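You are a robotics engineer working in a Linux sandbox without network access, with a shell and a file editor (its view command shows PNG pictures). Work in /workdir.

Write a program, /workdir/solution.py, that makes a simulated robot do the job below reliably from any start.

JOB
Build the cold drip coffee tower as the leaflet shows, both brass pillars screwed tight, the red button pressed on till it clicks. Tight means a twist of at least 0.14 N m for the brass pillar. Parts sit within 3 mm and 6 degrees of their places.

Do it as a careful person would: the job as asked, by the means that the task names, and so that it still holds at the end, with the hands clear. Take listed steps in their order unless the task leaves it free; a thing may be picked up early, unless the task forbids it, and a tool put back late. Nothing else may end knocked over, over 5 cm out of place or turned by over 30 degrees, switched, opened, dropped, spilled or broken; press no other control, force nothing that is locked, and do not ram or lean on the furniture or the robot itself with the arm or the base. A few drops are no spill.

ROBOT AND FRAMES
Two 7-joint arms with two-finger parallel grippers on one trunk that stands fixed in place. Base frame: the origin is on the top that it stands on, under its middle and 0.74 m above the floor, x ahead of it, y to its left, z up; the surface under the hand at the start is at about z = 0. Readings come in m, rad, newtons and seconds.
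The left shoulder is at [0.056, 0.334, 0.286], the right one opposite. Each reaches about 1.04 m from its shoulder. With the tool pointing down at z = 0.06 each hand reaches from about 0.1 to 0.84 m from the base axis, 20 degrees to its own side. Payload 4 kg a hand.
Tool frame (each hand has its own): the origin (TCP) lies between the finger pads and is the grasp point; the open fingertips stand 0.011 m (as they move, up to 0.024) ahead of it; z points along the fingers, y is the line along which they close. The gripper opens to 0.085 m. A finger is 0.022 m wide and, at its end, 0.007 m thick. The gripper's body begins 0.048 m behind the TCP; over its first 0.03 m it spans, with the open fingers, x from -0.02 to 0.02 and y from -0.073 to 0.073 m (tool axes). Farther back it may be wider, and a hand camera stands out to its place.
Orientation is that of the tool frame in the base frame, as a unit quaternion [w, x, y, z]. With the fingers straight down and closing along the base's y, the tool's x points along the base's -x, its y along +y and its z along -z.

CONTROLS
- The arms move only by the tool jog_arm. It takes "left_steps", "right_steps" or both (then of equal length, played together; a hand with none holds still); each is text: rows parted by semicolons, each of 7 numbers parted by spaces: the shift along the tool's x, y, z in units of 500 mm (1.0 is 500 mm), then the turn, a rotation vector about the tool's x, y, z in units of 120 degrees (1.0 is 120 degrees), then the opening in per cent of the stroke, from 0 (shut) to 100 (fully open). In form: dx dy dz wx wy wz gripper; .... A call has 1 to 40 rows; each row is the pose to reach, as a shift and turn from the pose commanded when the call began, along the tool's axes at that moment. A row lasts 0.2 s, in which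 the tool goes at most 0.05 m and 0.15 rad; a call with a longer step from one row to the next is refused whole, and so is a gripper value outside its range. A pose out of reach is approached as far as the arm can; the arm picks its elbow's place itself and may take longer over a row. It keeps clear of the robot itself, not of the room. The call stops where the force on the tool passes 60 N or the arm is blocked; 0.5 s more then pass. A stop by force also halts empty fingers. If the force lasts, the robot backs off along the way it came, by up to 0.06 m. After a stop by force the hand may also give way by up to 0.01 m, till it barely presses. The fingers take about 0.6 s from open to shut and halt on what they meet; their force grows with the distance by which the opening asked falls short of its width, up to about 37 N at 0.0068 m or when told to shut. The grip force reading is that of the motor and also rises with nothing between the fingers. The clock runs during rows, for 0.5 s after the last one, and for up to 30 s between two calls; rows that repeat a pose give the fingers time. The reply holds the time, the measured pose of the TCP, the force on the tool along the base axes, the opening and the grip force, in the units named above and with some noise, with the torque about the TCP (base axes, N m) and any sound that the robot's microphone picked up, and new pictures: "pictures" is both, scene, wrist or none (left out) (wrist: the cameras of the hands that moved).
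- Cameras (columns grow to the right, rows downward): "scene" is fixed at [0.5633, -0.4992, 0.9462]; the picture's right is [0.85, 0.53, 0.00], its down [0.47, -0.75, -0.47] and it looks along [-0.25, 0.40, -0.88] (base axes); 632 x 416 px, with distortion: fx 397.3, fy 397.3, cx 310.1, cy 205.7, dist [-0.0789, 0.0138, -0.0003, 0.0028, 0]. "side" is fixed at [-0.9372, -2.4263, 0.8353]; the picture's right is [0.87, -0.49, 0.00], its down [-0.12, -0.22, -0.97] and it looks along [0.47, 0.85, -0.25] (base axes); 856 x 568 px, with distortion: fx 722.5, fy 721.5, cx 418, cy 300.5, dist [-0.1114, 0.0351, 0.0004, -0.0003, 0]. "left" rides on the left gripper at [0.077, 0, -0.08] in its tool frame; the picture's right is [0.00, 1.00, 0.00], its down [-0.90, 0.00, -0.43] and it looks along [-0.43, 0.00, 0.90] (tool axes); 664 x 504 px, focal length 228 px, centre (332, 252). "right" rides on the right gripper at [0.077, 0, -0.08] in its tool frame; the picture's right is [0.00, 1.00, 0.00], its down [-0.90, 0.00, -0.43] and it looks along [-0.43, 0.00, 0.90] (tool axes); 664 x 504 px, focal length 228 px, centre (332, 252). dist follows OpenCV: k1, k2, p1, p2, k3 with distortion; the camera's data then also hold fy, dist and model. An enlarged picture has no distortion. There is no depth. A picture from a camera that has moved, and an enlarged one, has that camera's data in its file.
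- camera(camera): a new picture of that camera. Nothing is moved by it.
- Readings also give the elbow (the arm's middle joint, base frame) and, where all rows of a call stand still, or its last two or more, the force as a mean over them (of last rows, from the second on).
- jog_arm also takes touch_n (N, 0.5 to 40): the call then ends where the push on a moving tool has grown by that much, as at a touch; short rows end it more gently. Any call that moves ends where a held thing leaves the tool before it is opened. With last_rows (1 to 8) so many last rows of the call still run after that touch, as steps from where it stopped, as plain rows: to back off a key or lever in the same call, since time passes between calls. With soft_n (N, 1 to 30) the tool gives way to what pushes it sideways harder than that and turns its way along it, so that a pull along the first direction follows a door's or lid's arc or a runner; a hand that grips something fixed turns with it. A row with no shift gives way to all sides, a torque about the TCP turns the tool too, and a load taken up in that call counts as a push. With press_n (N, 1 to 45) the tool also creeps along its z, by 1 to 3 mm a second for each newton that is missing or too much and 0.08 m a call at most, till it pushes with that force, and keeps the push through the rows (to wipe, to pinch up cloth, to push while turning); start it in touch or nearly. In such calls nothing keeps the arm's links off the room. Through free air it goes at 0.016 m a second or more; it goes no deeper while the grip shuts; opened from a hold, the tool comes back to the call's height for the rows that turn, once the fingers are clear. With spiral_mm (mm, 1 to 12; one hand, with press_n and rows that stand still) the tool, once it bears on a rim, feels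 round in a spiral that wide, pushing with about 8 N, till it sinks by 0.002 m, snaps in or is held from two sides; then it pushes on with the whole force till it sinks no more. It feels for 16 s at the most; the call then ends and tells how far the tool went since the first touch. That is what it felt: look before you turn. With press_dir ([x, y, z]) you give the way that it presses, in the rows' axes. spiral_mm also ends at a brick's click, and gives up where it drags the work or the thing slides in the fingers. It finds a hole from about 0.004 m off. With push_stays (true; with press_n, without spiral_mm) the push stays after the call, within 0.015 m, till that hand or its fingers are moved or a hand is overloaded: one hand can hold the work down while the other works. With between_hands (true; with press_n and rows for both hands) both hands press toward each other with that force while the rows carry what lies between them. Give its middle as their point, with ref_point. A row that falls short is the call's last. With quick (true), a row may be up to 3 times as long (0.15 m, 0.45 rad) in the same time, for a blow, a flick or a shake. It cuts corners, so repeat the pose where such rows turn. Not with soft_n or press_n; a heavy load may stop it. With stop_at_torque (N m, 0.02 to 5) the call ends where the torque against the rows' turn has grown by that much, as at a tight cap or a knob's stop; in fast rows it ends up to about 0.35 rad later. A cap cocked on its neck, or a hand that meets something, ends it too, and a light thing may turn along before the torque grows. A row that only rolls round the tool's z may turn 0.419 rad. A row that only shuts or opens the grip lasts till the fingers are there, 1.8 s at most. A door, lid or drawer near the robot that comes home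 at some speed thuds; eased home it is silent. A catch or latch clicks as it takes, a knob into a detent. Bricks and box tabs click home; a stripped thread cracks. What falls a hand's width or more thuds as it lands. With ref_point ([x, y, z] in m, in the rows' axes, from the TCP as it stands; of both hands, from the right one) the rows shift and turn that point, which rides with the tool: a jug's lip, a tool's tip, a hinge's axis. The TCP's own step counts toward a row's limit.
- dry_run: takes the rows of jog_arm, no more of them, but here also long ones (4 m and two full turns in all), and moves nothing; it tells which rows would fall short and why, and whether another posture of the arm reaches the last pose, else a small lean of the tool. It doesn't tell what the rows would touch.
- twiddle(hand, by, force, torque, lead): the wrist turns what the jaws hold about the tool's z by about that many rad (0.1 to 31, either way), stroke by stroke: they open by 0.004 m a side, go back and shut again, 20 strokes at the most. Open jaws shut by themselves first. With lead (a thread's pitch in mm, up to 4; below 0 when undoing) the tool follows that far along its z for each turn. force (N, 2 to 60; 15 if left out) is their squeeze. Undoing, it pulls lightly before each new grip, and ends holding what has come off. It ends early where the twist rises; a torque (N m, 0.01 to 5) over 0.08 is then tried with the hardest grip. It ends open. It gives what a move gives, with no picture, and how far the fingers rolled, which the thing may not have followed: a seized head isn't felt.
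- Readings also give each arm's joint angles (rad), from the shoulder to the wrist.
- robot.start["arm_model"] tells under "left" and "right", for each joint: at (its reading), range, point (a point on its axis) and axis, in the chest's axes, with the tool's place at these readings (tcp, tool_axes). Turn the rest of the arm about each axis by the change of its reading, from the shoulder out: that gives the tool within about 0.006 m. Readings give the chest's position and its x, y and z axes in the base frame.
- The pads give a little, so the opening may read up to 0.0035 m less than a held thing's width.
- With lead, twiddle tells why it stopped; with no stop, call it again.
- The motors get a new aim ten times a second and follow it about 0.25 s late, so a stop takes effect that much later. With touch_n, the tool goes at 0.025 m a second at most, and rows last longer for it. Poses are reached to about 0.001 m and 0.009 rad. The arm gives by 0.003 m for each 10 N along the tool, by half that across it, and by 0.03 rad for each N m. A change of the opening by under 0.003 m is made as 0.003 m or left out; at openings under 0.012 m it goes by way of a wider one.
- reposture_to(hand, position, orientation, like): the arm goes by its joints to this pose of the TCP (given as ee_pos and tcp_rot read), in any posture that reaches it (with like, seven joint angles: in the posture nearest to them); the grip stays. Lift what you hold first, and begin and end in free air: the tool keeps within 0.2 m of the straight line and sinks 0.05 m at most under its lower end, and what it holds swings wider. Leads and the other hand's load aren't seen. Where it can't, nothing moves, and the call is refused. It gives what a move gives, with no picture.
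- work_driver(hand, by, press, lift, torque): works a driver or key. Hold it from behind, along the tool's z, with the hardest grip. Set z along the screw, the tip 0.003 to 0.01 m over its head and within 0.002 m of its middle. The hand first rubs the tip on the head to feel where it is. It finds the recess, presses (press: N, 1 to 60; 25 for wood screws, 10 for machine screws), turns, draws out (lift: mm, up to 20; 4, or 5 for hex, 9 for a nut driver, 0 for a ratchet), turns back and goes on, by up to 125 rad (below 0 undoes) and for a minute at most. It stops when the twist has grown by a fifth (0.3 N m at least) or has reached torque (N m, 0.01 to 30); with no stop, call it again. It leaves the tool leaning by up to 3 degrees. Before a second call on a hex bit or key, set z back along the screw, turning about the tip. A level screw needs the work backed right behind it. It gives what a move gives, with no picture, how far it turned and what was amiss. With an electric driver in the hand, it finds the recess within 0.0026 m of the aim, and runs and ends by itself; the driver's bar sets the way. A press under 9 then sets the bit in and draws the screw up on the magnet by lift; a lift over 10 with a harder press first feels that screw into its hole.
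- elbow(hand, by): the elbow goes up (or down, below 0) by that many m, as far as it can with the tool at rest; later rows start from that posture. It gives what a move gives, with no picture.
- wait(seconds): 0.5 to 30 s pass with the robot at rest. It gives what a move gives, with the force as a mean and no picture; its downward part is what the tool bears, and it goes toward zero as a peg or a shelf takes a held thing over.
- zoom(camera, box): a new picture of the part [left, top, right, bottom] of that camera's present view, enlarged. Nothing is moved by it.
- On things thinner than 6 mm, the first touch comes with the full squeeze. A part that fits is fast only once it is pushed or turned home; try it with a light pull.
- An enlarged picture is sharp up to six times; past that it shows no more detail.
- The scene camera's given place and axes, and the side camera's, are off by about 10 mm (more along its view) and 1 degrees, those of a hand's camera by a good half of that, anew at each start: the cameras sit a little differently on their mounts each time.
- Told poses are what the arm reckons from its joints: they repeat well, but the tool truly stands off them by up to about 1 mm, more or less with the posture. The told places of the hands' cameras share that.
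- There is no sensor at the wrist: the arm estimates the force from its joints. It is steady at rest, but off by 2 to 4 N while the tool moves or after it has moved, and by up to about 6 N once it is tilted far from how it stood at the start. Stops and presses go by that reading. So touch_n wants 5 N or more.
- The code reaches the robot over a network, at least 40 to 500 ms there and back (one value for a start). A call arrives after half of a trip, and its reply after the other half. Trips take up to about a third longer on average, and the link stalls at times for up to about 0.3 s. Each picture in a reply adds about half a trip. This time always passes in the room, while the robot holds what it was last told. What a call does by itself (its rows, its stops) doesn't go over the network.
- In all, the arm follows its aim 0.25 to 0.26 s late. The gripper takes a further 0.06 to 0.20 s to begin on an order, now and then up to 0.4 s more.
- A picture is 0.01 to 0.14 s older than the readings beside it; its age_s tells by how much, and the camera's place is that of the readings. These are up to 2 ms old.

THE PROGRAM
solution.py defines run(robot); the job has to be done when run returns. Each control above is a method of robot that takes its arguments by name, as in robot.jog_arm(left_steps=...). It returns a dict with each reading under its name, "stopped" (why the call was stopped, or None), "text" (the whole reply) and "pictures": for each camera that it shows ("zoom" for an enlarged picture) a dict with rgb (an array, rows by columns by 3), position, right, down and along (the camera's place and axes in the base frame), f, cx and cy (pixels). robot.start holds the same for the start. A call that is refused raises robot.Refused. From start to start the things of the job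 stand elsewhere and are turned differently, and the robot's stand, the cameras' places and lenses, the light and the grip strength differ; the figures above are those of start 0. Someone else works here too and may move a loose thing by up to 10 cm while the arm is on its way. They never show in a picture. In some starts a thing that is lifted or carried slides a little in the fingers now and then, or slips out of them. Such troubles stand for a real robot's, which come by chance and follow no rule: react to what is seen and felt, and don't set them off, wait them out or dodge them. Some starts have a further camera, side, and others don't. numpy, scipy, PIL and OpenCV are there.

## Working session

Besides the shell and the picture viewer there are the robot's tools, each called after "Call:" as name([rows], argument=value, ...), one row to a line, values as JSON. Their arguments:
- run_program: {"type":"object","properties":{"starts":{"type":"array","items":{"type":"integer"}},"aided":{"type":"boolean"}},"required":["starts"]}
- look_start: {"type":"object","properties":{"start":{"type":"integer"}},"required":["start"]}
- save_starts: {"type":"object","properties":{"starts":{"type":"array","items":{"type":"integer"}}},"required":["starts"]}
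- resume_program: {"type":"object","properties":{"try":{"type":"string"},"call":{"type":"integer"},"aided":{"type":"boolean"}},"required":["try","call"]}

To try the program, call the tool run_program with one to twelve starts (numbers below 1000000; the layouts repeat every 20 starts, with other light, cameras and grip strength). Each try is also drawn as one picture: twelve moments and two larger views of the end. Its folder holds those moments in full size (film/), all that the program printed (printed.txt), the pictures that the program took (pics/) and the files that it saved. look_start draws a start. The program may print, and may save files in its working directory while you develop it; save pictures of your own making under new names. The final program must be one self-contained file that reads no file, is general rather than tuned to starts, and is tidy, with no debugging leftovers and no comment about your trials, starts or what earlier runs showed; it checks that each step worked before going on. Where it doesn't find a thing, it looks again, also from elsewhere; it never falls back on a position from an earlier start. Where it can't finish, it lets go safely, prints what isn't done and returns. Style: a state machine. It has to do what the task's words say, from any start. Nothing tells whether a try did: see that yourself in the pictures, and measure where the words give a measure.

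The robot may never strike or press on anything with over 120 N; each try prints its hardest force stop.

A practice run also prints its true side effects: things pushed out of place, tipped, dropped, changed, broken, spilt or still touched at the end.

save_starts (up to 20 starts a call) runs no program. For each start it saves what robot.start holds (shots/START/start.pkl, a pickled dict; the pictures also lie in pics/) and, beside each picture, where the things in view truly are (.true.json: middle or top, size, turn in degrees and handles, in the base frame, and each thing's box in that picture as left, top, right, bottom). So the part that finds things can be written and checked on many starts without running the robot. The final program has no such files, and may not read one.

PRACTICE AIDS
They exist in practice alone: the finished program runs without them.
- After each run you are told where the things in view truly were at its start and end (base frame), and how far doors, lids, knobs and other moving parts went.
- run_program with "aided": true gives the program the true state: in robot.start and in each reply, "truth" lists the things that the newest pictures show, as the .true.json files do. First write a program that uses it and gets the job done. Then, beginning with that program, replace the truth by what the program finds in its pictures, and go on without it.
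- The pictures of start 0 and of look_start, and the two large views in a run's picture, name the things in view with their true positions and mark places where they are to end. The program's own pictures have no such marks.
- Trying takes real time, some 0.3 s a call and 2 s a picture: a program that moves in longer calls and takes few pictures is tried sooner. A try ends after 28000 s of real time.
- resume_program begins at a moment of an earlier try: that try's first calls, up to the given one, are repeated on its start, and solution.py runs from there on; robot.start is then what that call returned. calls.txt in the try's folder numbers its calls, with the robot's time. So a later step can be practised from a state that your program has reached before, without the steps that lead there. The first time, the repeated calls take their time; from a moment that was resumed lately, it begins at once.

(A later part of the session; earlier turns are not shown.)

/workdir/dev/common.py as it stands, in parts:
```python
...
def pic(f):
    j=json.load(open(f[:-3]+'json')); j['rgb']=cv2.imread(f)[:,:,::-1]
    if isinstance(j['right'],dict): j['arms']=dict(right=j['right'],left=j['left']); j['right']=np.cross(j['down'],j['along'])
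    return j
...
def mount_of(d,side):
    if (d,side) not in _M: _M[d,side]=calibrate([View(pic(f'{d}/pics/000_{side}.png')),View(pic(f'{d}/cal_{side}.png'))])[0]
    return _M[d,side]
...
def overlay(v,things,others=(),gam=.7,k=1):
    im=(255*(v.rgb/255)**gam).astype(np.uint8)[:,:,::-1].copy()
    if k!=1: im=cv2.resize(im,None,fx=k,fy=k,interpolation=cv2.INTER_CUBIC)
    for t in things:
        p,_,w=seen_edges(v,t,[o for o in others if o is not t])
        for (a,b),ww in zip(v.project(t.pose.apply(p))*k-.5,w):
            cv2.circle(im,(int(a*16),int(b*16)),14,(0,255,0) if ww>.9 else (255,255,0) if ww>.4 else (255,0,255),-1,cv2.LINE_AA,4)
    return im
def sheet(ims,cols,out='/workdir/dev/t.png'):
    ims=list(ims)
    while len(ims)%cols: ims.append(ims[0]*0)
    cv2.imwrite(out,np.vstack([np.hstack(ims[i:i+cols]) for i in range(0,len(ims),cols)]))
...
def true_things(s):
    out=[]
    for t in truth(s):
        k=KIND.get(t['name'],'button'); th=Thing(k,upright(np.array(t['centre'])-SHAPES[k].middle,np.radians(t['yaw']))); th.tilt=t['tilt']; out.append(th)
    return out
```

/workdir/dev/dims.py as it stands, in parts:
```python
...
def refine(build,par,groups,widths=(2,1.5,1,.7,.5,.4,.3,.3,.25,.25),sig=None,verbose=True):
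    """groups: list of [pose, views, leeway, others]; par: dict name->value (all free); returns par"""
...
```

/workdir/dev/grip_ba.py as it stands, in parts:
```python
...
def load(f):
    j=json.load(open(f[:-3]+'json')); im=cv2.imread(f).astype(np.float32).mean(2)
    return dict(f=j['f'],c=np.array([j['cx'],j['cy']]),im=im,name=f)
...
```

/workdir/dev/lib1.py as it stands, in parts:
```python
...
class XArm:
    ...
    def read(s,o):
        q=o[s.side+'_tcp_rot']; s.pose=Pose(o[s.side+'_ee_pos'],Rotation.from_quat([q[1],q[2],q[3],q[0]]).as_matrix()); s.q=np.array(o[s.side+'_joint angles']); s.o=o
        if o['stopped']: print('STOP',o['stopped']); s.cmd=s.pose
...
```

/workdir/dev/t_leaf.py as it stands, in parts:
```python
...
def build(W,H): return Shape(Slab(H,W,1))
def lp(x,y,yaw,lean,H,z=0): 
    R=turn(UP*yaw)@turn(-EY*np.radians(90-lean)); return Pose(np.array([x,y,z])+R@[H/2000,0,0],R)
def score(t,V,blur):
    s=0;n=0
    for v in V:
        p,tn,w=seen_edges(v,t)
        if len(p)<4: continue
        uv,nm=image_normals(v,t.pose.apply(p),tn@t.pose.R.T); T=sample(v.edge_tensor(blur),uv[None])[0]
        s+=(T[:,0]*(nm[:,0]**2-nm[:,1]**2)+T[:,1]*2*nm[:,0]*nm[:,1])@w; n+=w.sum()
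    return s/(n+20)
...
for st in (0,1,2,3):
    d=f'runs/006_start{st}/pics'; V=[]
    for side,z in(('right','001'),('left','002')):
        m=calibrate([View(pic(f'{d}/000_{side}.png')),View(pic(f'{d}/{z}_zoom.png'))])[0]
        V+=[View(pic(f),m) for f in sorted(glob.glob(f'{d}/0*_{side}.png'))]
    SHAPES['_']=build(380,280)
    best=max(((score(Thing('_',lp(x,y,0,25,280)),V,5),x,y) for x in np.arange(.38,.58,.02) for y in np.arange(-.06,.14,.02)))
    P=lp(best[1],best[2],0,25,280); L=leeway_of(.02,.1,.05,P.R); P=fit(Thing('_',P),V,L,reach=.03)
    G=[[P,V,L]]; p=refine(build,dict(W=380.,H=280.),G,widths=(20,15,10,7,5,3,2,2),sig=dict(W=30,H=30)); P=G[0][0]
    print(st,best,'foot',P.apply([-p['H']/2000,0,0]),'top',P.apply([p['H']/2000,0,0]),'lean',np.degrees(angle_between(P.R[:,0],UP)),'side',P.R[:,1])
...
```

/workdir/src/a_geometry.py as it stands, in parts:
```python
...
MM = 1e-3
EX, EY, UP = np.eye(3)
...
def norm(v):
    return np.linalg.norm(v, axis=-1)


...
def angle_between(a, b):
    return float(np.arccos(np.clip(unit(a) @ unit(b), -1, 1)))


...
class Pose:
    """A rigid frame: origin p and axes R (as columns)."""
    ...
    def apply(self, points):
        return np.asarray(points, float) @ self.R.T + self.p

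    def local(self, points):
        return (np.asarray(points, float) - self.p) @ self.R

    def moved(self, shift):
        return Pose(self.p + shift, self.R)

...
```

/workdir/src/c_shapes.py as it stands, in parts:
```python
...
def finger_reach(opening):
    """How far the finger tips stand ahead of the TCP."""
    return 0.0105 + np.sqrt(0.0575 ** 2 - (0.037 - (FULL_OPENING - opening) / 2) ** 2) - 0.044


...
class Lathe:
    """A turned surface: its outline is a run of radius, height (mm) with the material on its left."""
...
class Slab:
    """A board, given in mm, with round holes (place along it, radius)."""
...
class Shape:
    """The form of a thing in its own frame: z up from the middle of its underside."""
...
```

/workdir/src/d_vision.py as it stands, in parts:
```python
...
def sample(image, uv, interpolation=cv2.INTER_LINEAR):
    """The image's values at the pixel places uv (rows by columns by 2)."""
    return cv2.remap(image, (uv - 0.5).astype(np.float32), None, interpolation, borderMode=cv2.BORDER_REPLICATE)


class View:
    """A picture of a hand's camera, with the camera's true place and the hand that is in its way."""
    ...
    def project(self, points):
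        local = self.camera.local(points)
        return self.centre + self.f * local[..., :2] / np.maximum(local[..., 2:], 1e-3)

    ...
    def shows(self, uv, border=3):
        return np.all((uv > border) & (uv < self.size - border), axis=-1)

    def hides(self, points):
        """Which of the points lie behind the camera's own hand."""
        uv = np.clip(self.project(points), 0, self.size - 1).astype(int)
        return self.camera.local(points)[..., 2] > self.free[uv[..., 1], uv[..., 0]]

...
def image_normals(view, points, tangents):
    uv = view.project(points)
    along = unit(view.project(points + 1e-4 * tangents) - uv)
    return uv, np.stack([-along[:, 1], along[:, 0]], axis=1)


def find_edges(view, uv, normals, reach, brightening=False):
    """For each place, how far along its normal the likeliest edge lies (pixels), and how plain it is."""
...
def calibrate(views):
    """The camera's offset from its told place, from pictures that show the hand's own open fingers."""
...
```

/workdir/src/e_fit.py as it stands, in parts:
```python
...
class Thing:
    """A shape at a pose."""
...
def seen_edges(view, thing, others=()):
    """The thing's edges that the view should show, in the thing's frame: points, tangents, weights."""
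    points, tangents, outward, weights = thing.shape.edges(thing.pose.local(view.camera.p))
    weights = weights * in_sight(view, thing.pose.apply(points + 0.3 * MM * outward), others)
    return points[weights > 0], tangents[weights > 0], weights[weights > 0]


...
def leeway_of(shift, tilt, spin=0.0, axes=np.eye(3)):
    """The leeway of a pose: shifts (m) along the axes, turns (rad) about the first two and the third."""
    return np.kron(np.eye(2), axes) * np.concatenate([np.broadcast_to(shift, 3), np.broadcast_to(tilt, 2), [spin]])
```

View /workdir/dev/t.png

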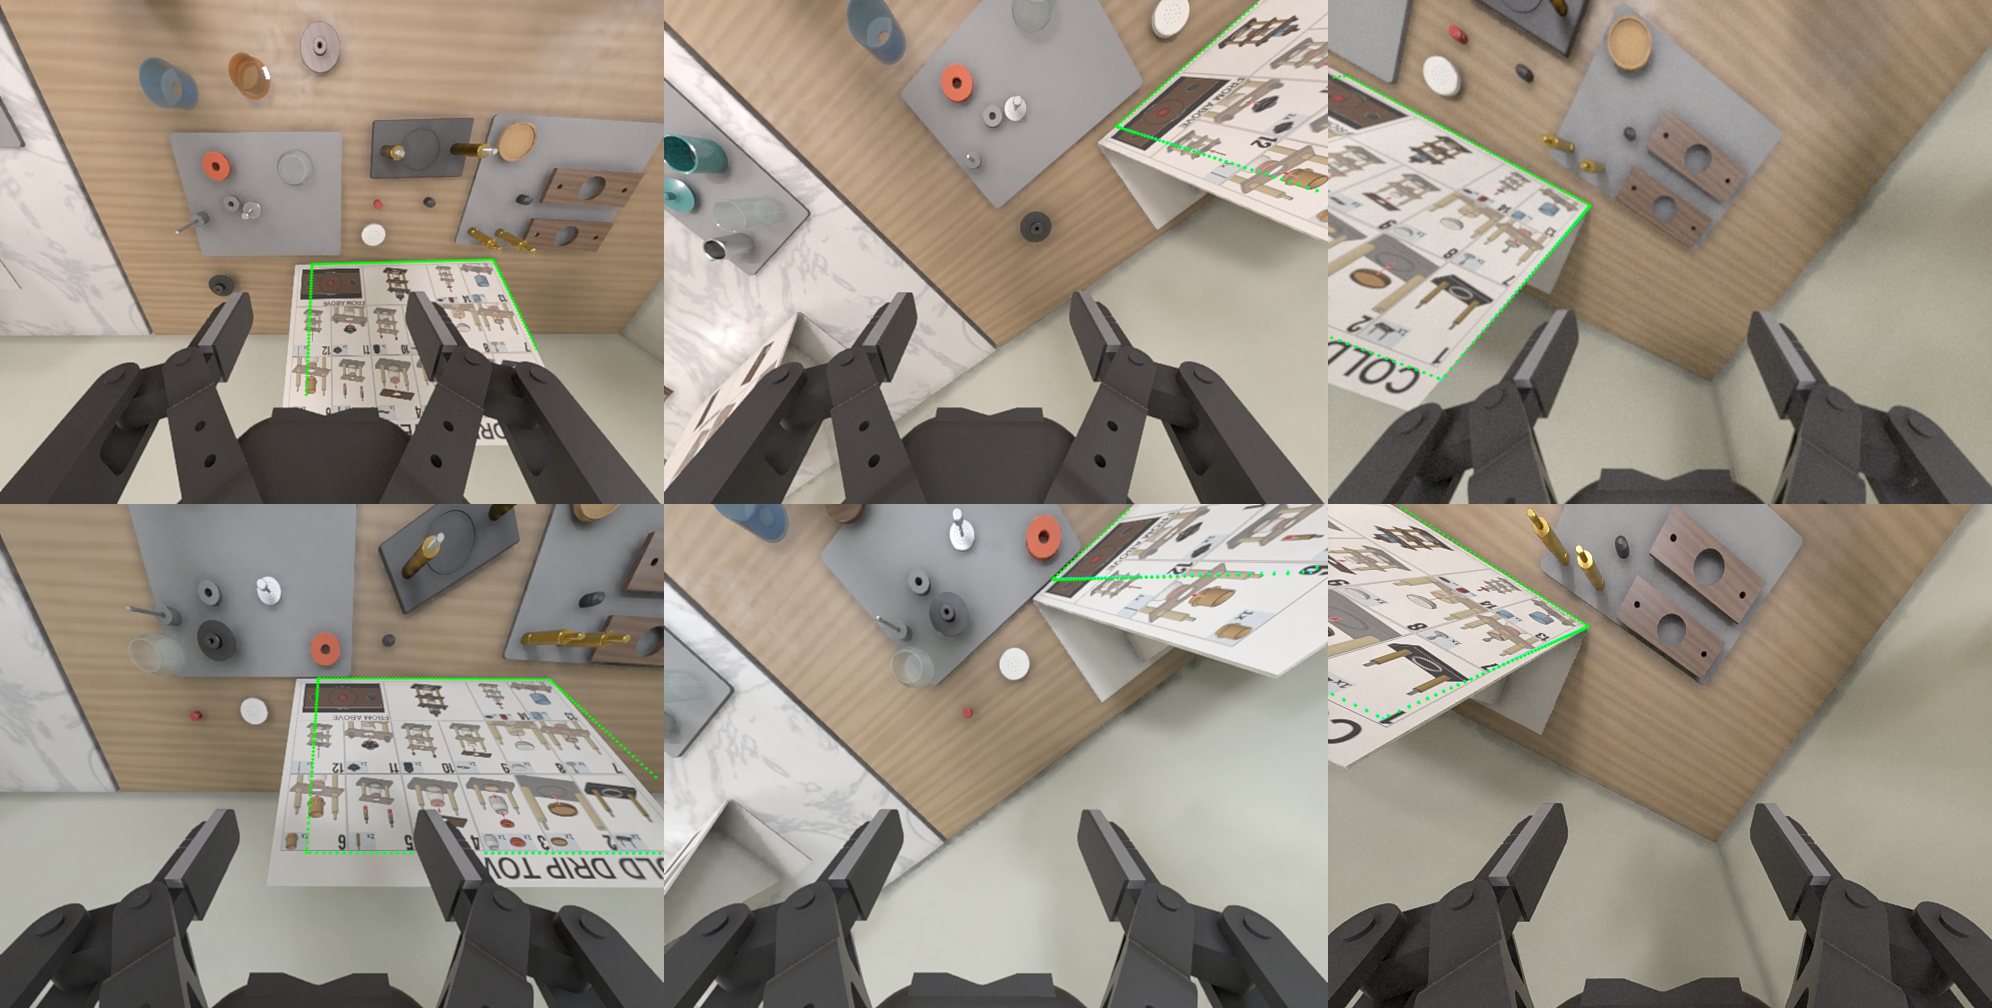

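```bash
cd /workdir; sed -i 's/build(380,280)/build(420,297)/; s/,25,280)/,30,297)/g; s/W=380.,H=280./W=420.,H=297./; s/widths=(20,15,10,7,5,3,2,2)/widths=(8,7,5,3,2,2)/; s/reach=.03/reach=.012/; s/np.arange(.38,.58,.02)/np.arange(.38,.58,.01)/; s/np.arange(-.06,.14,.02)/np.arange(-.03,.11,.01)/' dev/t_leaf.py; cat >> dev/t_leaf.py <<'EOF'
M=pickle.load(open('dev/mounts.pkl','rb')); SHAPES['_']=build(420,297)
for s in range(20):
    V=[View(pic(f'shots/{k}/pics/000_{side}.png'),Pose(*M[k,side][:2])) for side in('right','left') for k in(s,s+20)]
    rod=[t for t in true_things(s) if t.kind=='rod'][0].pose.p
    best=max(((score(Thing('_',lp(x,y,0,30,297)),V,4),x,y) for x in rod[0]+np.arange(.06,.16,.01) for y in rod[1]+np.arange(.33,.43,.01)))
    P=lp(best[1],best[2],0,30,297); L=leeway_of(.02,.1,.05,P.R); P=fit(Thing('_',P),V,L,reach=.012)
    print(s,round(best[0],2),round(score(Thing('_',P),V,1),2),rod[:2],P.apply([-.1485,0,0])-rod*[1,1,0],round(np.degrees(angle_between(P.R[:,0],UP)),1),P.R[:,1])
EOF
python3 dev/t_leaf.py
```

```text
W=422.69(0.08)  H=295.37(0.17)
0 (np.float64(0.766189266148746), np.float64(0.5200000000000001), np.float64(0.05000000000000002)) foot [0.519 0.043 0.003] top [0.667 0.047 0.259] lean 30.002947161412287 side [-0.025  1.    -0.001]
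W=420.89(0.08)  H=300.71(0.13)
1 (np.float64(0.6474092102690623), np.float64(0.41000000000000003), np.float64(6.938893903907228e-18)) foot [ 0.405 -0.001  0.004] top [ 0.555 -0.     0.264] lean 29.90252089546914 side [-0.005  1.     0.001]
W=420.96(0.08)  H=293.42(0.20)
2 (np.float64(0.6679673655729148), np.float64(0.42000000000000004), np.float64(0.08000000000000002)) foot [0.421 0.077 0.003] top [0.567 0.073 0.258] lean 29.79736063654561 side [0.019 1.    0.005]
W=422.02(0.07)  H=301.57(0.16)
3 (np.float64(0.7057426666413649), np.float64(0.5000000000000001), np.float64(0.05000000000000002)) foot [0.504 0.051 0.003] top [0.654 0.051 0.264] lean 29.931761586041958 side [0.    1.    0.002]
0 0.73 0.8 [ 0.415 -0.337] [0.106 0.381 0.004] 29.5 [-0.025  1.    -0.002]
1 0.65 0.69 [ 0.315 -0.387] [0.09  0.386 0.002] 29.2 [ 0.     1.    -0.005]
2 0.7 0.73 [ 0.315 -0.337] [0.107 0.415 0.006] 29.6 [0.026 1.    0.004]
3 0.73 0.85 [ 0.415 -0.337] [0.089 0.388 0.005] 29.9 [0.001 1.    0.002]
4 0.64 0.74 [ 0.315 -0.287] [0.093 0.4   0.001] 29.1 [0.    1.    0.001]
5 0.76 0.81 [ 0.415 -0.337] [0.106 0.391 0.009] 30.9 [-0.001  1.    -0.004]
6 0.67 0.8 [ 0.365 -0.287] [0.091 0.388 0.007] 29.8 [-0.004  1.     0.002]
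7 0.76 0.68 [ 0.415 -0.337] [0.109 0.398 0.006] 30.1 [-0.     1.     0.007]
8 0.65 0.73 [ 0.365 -0.337] [0.089 0.387 0.002] 29.6 [0.002 1.    0.   ]
9 0.75 0.79 [ 0.415 -0.337] [0.093 0.365 0.005] 30.2 [ 0.02   1.    -0.003]
10 0.68 0.76 [ 0.365 -0.387] [0.094 0.385 0.003] 29.5 [ 0.007  1.    -0.001]
11 0.71 0.76 [ 0.415 -0.337] [0.092 0.386 0.   ] 28.5 [-0.004  1.     0.002]
12 0.79 0.8 [ 0.415 -0.337] [ 0.101  0.388 -0.001] 27.5 [-0.006  1.     0.012]
13 0.82 0.82 [ 0.365 -0.287] [0.101 0.392 0.006] 30.7 [ 0.015  1.    -0.004]
14 0.7 0.76 [ 0.415 -0.337] [0.09  0.386 0.002] 29.3 [ 0.     1.    -0.003]
15 0.74 0.82 [ 0.415 -0.287] [0.101 0.39  0.003] 29.5 [0.031 0.999 0.01 ]
16 0.77 0.81 [ 0.415 -0.337] [0.108 0.387 0.007] 30.1 [-0.002  1.    -0.001]
17 0.74 0.8 [ 0.415 -0.337] [0.094 0.4   0.002] 29.4 [-0.022  1.    -0.   ]
18 0.77 0.82 [ 0.415 -0.337] [0.109 0.405 0.005] 30.0 [0.011 1.    0.   ]
19 0.71 0.78 [ 0.415 -0.337] [0.1   0.392 0.003] 29.1 [-0.001  1.     0.001]
```

```bash
cd /workdir; cat >> dev/common.py <<'EOF'
def survey006(st):
    d=f'runs/006_start{st}/pics'; V=[]
    for side,z in(('right','001'),('left','002')):
        m=calibrate([View(pic(f'{d}/000_{side}.png')),View(pic(f'{d}/{z}_zoom.png'))])[0]
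        V+=[View(pic(f),m) for f in sorted(glob.glob(f'{d}/0*_{side}.png'))]
    return V
def topview(V,z=0.008,x=(-.05,.8),y=(-.65,.75),res=.001):
    g=np.stack(np.meshgrid(np.arange(x[1],x[0],-res),np.arange(y[1],y[0],-res),[z],indexing='ij'),-1)[:,:,0]; acc=0;n=0
    for v in V:
        uv=v.project(g); w=(v.shows(uv)&~v.hides(g)&(v.camera.local(g)[...,2]>.05))/norm(g-v.camera.p)**14
        acc=acc+sample(v.rgb,uv)*w[...,None]; n=n+w
    im=(255*(acc/(n[...,None]+1e-9)/255)**.7).astype(np.uint8)[:,:,::-1].copy()
    for a in np.arange(-.6,.8,.1):
        r,c=int((x[1]-a)/res),int((y[1]-a)/res); cv2.line(im,(0,r),(9999,r),(255,0,255),1); cv2.line(im,(c,0),(c,9999),(255,0,255),1); cv2.putText(im,f'{a:.1f}',(c,10),0,.4,(0,0,255)); cv2.putText(im,f'{a:.1f}',(0,r),0,.4,(0,0,255))
    return im
EOF
python3 - <<'EOF'
exec(open('dev/common.py').read())
sheet([topview(survey006(s)) for s in (0,1)],1)
EOF
```

```text
(no output)
```

View /workdir/dev/t.png

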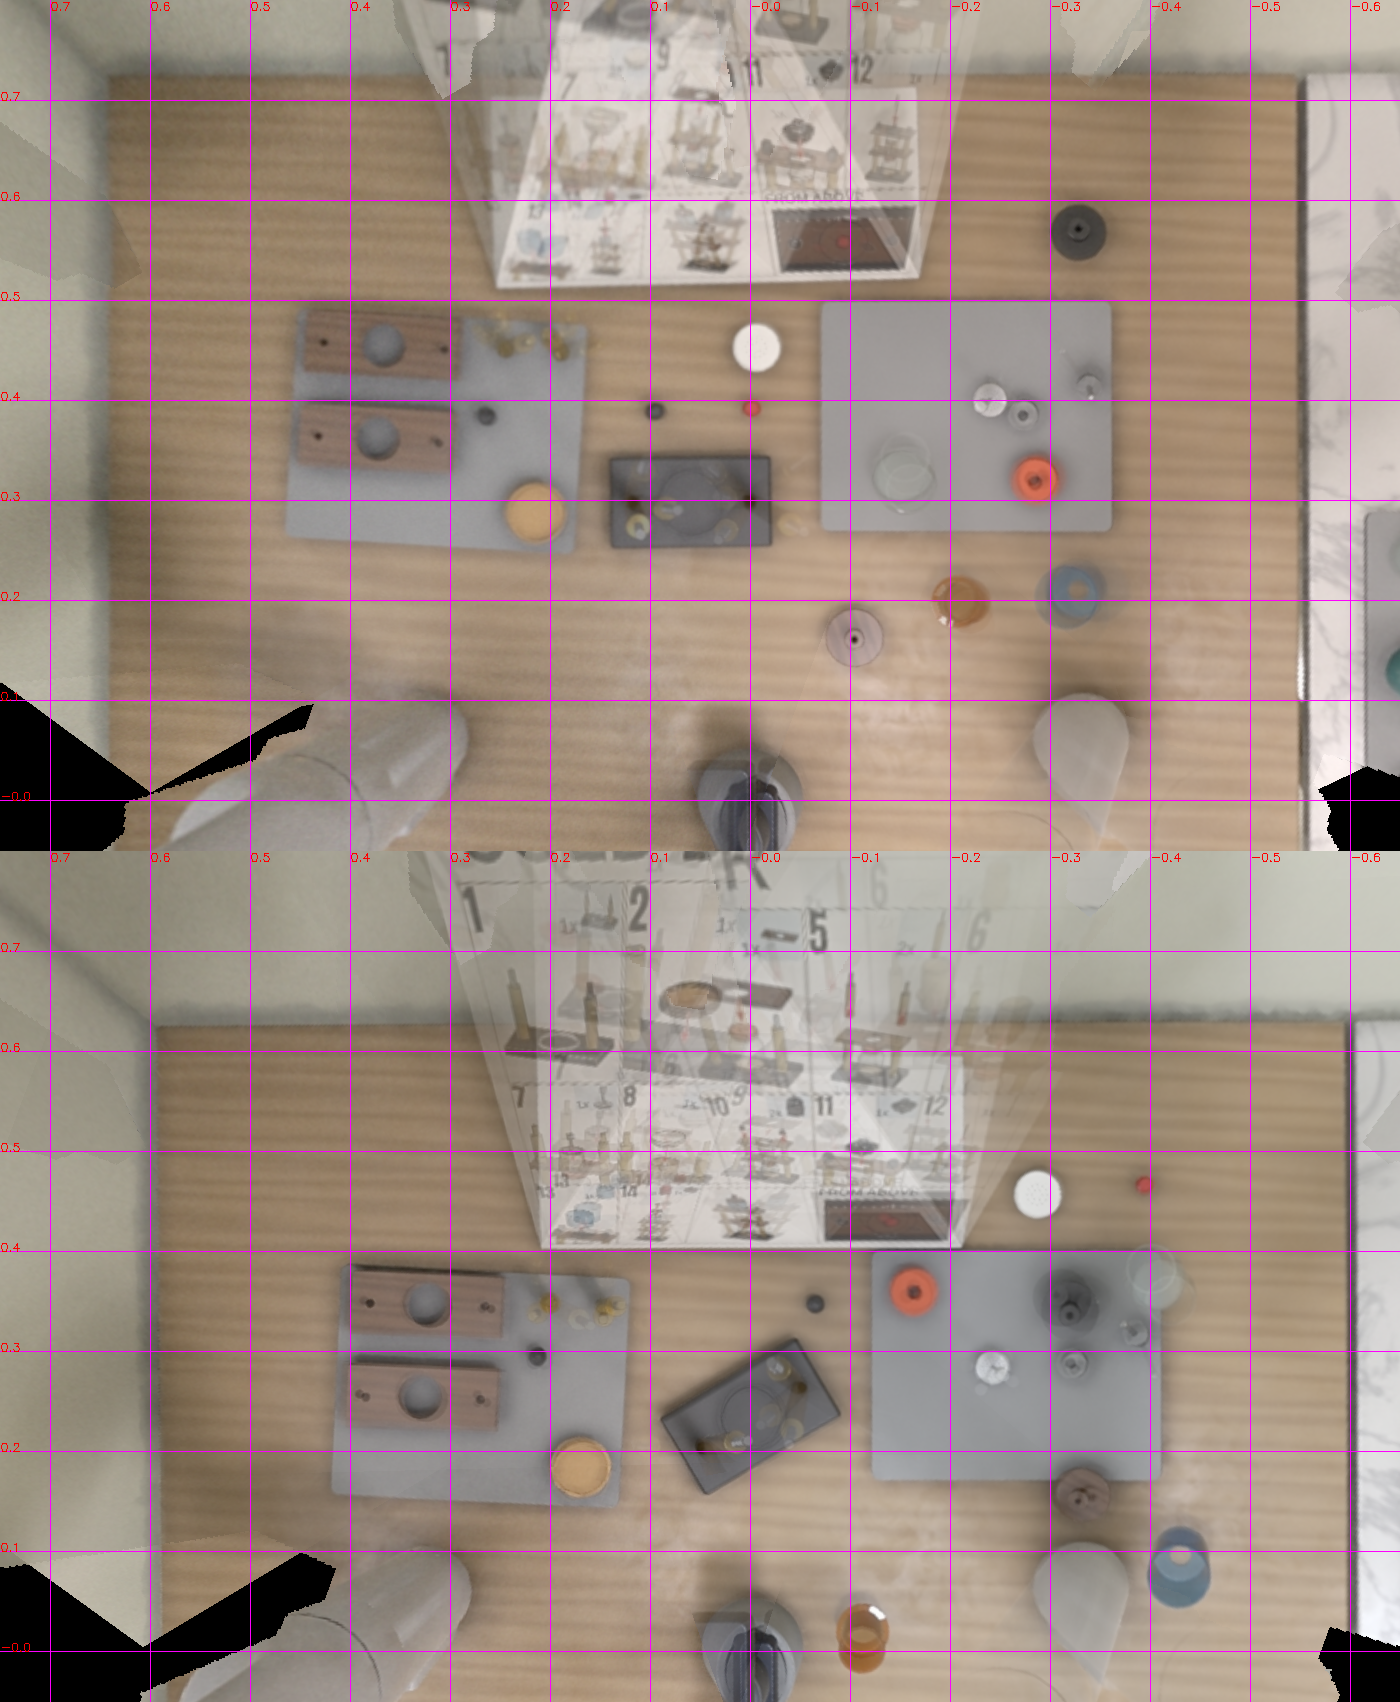

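```bash
cd /workdir; cat > dev/t_parts.py <<'EOF'
exec(open('dev/dims.py').read())
SRC={'carafe':'007_start0','collar':'007_start0','seat':'007_start16','lid':'007_start16','tank':'007_start16','coaster':'007_start3','finial':'007_start3','pillar':'007_start3','deck':'007_start3','filter':'008_start0','rod':'008_start0','button':'008_start0','chamber':'008_start2','spreader':'008_start2'}
TIP=dict(carafe=14,collar=7.5,chamber=28,filter=33,rod=60,button=9,seat=30,lid=12.5,spreader=5.5,tank=22,coaster=.5,finial=9,pillar=42,deck=-2)
def groups(n):
    d='runs/'+SRC[n]; H='left' if d.endswith('start3') else 'right'; O='left' if H=='right' else 'right'; G=[]
    for nm in('look','own','side','under'):
        j=pic(f'{d}/{n}_{nm}.png'); a=j['arms'][H]; T=Pose(a['p'],a['R']); cam=H if nm in('look','own') else O
        v=View(j,mount_of(d,cam),j['arms'][cam]['w']); 
        if nm!='look': w=a['w']
        G.append([T,[v],None,()])
    out=[]
    for nm,(T,V,_,_) in zip(('look','own','side','under'),G):
        P=T*Pose([0,0,finger_reach(w)+TIP[n]*MM+(.07 if nm=='look' else 0)],np.diag([-1,1,-1]))
        L=leeway_of(.003,.005 if nm=='look' else .03,.02,P.R)
        best=None
        for dz in(-3,0,3):
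            Q=fit(Thing(n,P.moved(P.axis*dz*MM)),V,L,reach=.003); p,t,wt=seen_edges(V[0],Thing(n,Q)); uv,nn=image_normals(V[0],Q.apply(p),t@Q.R.T); f,pl=find_edges(V[0],uv,nn,3); s=(wt*pl*(abs(f)<1.5)).sum()/wt.sum()
            if best is None or s>best[0]: best=(s,Q)
        out.append([best[1],V,L,()])
    return out
def crop(v,t,px=330):
    im=overlay(v,[t]); uv=v.project(t.pose.apply(t.shape.points)); lo,hi=uv.min(0),uv.max(0); c=(lo+hi)/2; r=(hi-lo).max()/2*1.12; k=px/2/r
    im=cv2.warpAffine((255*(v.rgb/255)**.6).astype(np.uint8)[:,:,::-1],np.array([[k,0,px/2-k*(c[0]-.5)],[0,k,px/2-k*(c[1]-.5)]]),(px,px),flags=cv2.INTER_CUBIC)
    p,_,w=seen_edges(v,t)
    for (a,b),ww in zip((v.project(t.pose.apply(p))-c)*k+px/2,w): cv2.circle(im,(int(a*16),int(b*16)),14,(0,255,0) if ww>.9 else (255,255,0) if ww>.4 else (255,0,255),-1,cv2.LINE_AA,4)
    return im
if __name__=='__main__':
    ims=[]
    for n in sys.argv[1:]:
        ims+=[crop(g[1][0],Thing(n,g[0]),480) for g in groups(n)]
    sheet(ims,4)
EOF
python3 dev/t_parts.py carafe chamber tank coaster
```

```text
(no output)
```

View /workdir/dev/t.png

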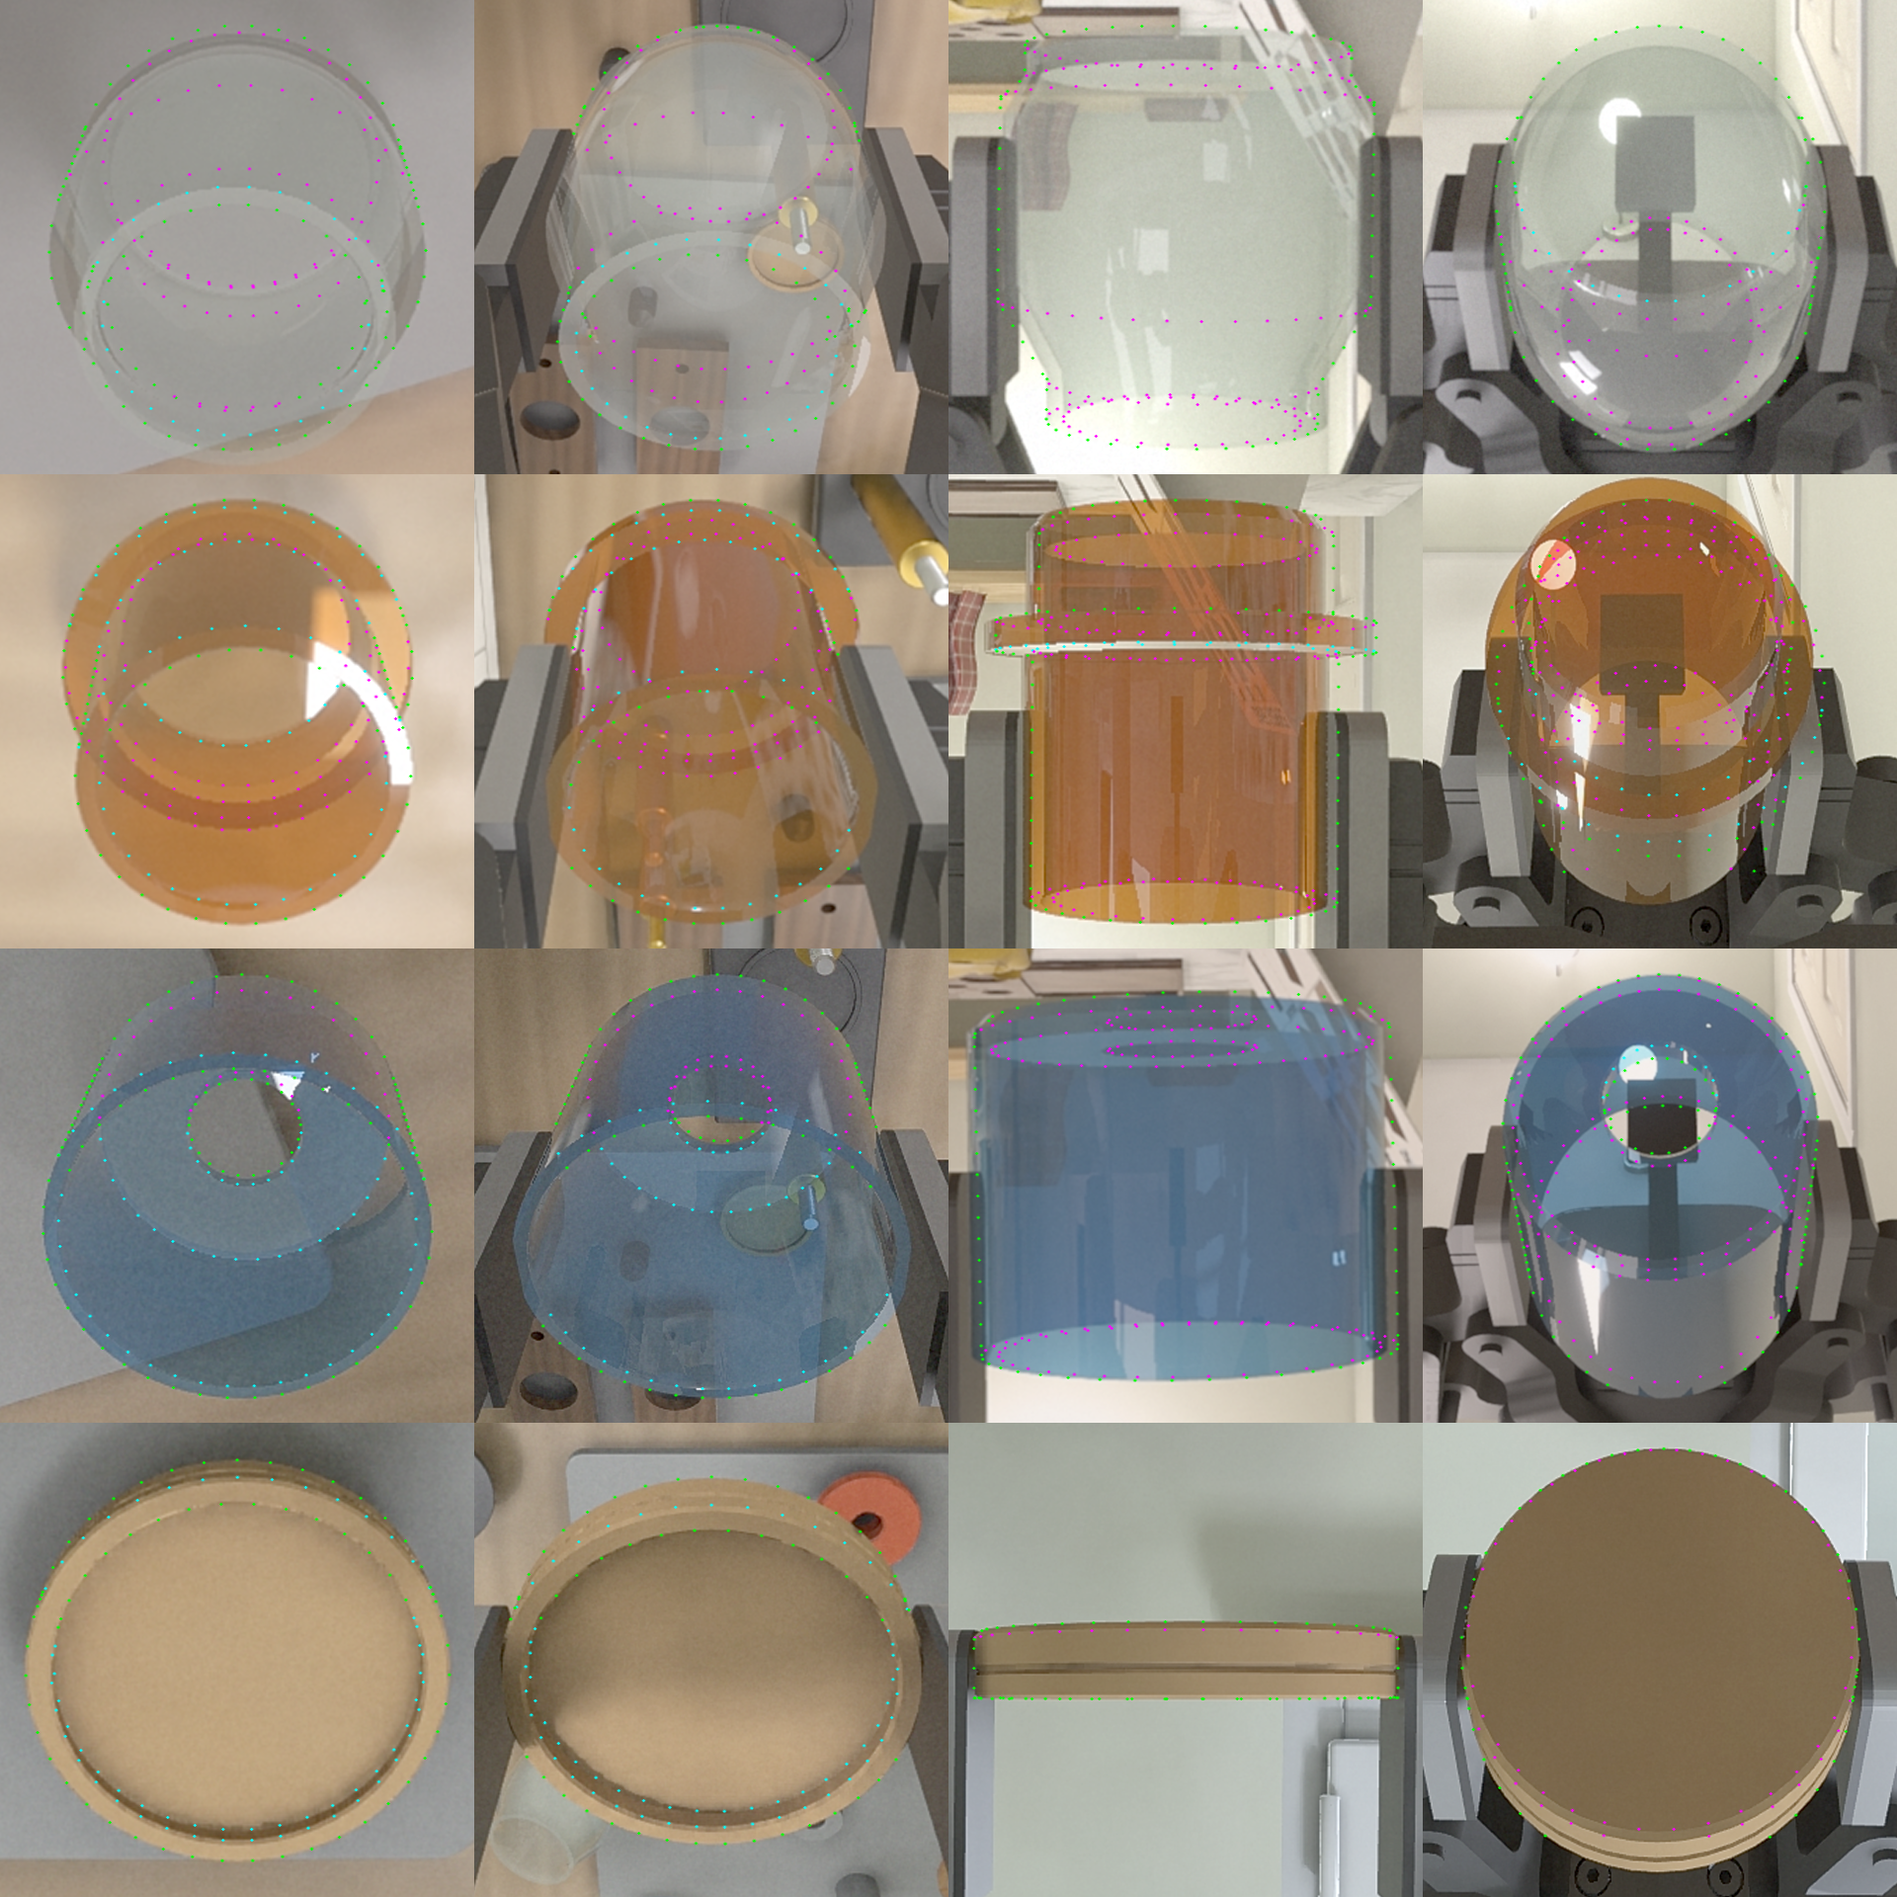

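```bash
cd /workdir; cat > dev/t_parts2.py <<'EOF'
exec(open('dev/t_parts.py').read().split("if __name__")[0])
B=dict(
carafe=(lambda rf,hf,h1,h2,rn,h3,ri,fl,rfl: Shape(Lathe(0,0,rf,0,rf,hf,28,h1,28,h2,rn,h3,rn,56,ri,56,ri,h3,25.5,h2,25.5,9,rfl,fl,0,fl),clear=True),dict(rf=24.5,hf=4.9,h1=8.1,h2=38.1,rn=21.1,h3=50.1,ri=18.4,fl=4.1,rfl=23.1)),
chamber=(lambda rs,h1,h2,ri,fl: Shape(Lathe(0,0,18.6,0,rs,2,rs,h1,26,h1,26,h2,21,h2,21,52,ri,52,ri,fl,0,fl),clear=True),dict(rs=20.2,h1=14.1,h2=18.1,ri=18.2,fl=4.1)),
tank=(lambda ri,fl,rh,rc: Shape(Lathe(20,0,rc,0,29,2,29,46,ri,46,ri,fl,rh,fl,rh,0,20,0),clear=True),dict(ri=26.7,fl=3.9,rh=10.4,rc=27.1)),
coaster=(lambda ri,fl: Shape(Lathe(0,0,28,0,29,1,29,9,ri,9,ri,fl,0,fl)),dict(ri=25.6,fl=6.1)),
collar=(lambda rs,h,rh: Shape(Lathe(12,0,rs,0,rs,h,23,h,23,14,rh,14,rh,0,12,0)),dict(rs=17.6,h=6.1,rh=7.1)),
spreader=(lambda rs,h,R: Shape(Lathe(0,0,rs,0,rs,h,R,h,R,14,0,14)),dict(rs=17.3,h=6.1,R=22.8)),
deck=(lambda R,r,S,L: Shape(Slab(L,60,8,[(0,R),(-S,r),(S,r)])),dict(R=21.4,r=4.7,S=58.,L=152.)),
pillar=(lambda h,rp,hc,rt,rb: Shape(Lathe(0,18,rb,18,rb,0,9,0,9,h-.6,8.4,h,rp,h,rp,hc,rt,87,0,87)),dict(h=67.2,rp=3.9,hc=85.8,rt=3.1,rb=4.2)),
filter=(lambda h,rs,hk,r1,r2: Shape(Lathe(0,0,17,0,17,h,rs,h,rs,hk,r1,hk,r2,44,0,44)),dict(h=3.4,rs=2.4,hk=33.1,r1=6.1,r2=5.7)),
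finial=(lambda h1,r2,h2,r3,rb: Shape(Lathe(0,14,rb,14,rb,0,9,0,9,h1,r2,h2,r3,23,0,23)),dict(h1=13.6,r2=8.1,h2=19.1,r3=3.1,rb=4.3)),
seat=(lambda rn,h1,rs,h2,h3,r1,r2,rc,rb: Shape(Lathe(0,0,rn,0,rn,h1,rs,h1,rs,h2,27,h2,27,h3,r1,h3,r2,40,rc,40,rb,38.5,rb,20,0,20)),dict(rn=4.9,h1=11.1,rs=20.4,h2=22.1,h3=26.1,r1=9.8,r2=9.3,rc=4.4,rb=3.2)),
lid=(lambda rs,h1,h2,r1,r2,rc,rb: Shape(Lathe(12,0,rs,0,rs,h1,29,h1,29,h2,r1,h2,r2,20.5,rc,20.5,rb,19.5,rb,0,12,0)),dict(rs=26.1,h1=7.1,h2=11.1,r1=9.8,r2=9.4,rc=4.4,rb=3.4)),
button=(lambda h1,r2,h3,h4,r4,H,rb: Shape(Lathe(0,10,rb,10,rb,0,8,0,8,h1,6.4,10.2,r2,h3,r2,h4,r4,H,0,H)),dict(h1=9.1,r2=7.3,h3=11.4,h4=14.6,r4=5.7,H=16.,rb=2.8)),
)
ims=[]
for n in sys.argv[1:]:
    b,p=B[n]; SHAPES[n]=b(**p); G=groups(n)
    if n=='chamber': G=G[:3]+G[:1]
    print(n,end=' '); refine(b,p,G,widths=(1,.8,.6,.5,.4,.4,.3),sig={k:.5 for k in p}); ims+=[crop(g[1][0],Thing('_',g[0]),330) for g in G]
sheet(ims,6 if len(ims)>12 else 4)
EOF
python3 dev/t_parts2.py chamber tank coaster; python3 dev/t_parts2.py carafe collar spreader deck pillar filter finial seat lid button
```

```text
chamber rs=20.57(0.04)  h1=14.17(0.05)  h2=17.95(0.05)  ri=18.51(0.03)  fl=4.09(0.09)
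tank ri=26.85(0.03)  fl=4.03(0.06)  rh=10.79(0.03)  rc=27.12(0.06)
coaster ri=25.51(0.03)  fl=6.38(0.11)
carafe rf=24.58(0.04)  hf=5.08(0.16)  h1=8.76(0.10)  h2=36.74(0.12)  rn=21.65(0.04)  h3=49.88(0.15)  ri=19.26(0.04)  fl=3.90(0.45)  rfl=22.74(0.26)
collar rs=17.63(0.05)  h=6.04(0.06)  rh=6.88(0.04)
spreader rs=17.79(0.11)  h=6.10(0.05)  R=23.13(0.13)
deck R=21.22(0.03)  r=4.52(0.04)  S=58.05(0.08)  L=152.20(0.16)
pillar h=66.63(0.10)  rp=4.02(0.03)  hc=85.89(0.11)  rt=3.17(0.08)  rb=4.38(0.06)
filter h=3.18(0.08)  rs=2.34(0.04)  hk=32.48(0.08)  r1=5.94(0.05)  r2=5.44(0.05)
finial h1=13.57(0.37)  r2=8.03(0.08)  h2=18.93(0.11)  r3=3.03(0.06)  rb=4.32(0.05)
seat rn=5.06(0.03)  h1=11.97(0.07)  rs=20.59(0.04)  h2=22.31(0.06)  h3=26.35(0.07)  r1=9.95(0.07)  r2=9.30(0.05)  rc=4.23(0.08)  rb=3.31(0.07)
lid rs=25.79(0.04)  h1=6.95(0.04)  h2=10.44(0.05)  r1=10.08(0.09)  r2=9.20(0.04)  rc=4.45(0.08)  rb=3.39(0.04)
button h1=8.67(0.10)  r2=7.80(0.05)  h3=12.46(0.12)  h4=14.08(0.12)  r4=6.10(0.07)  H=15.84(0.10)  rb=2.88(0.05)
```

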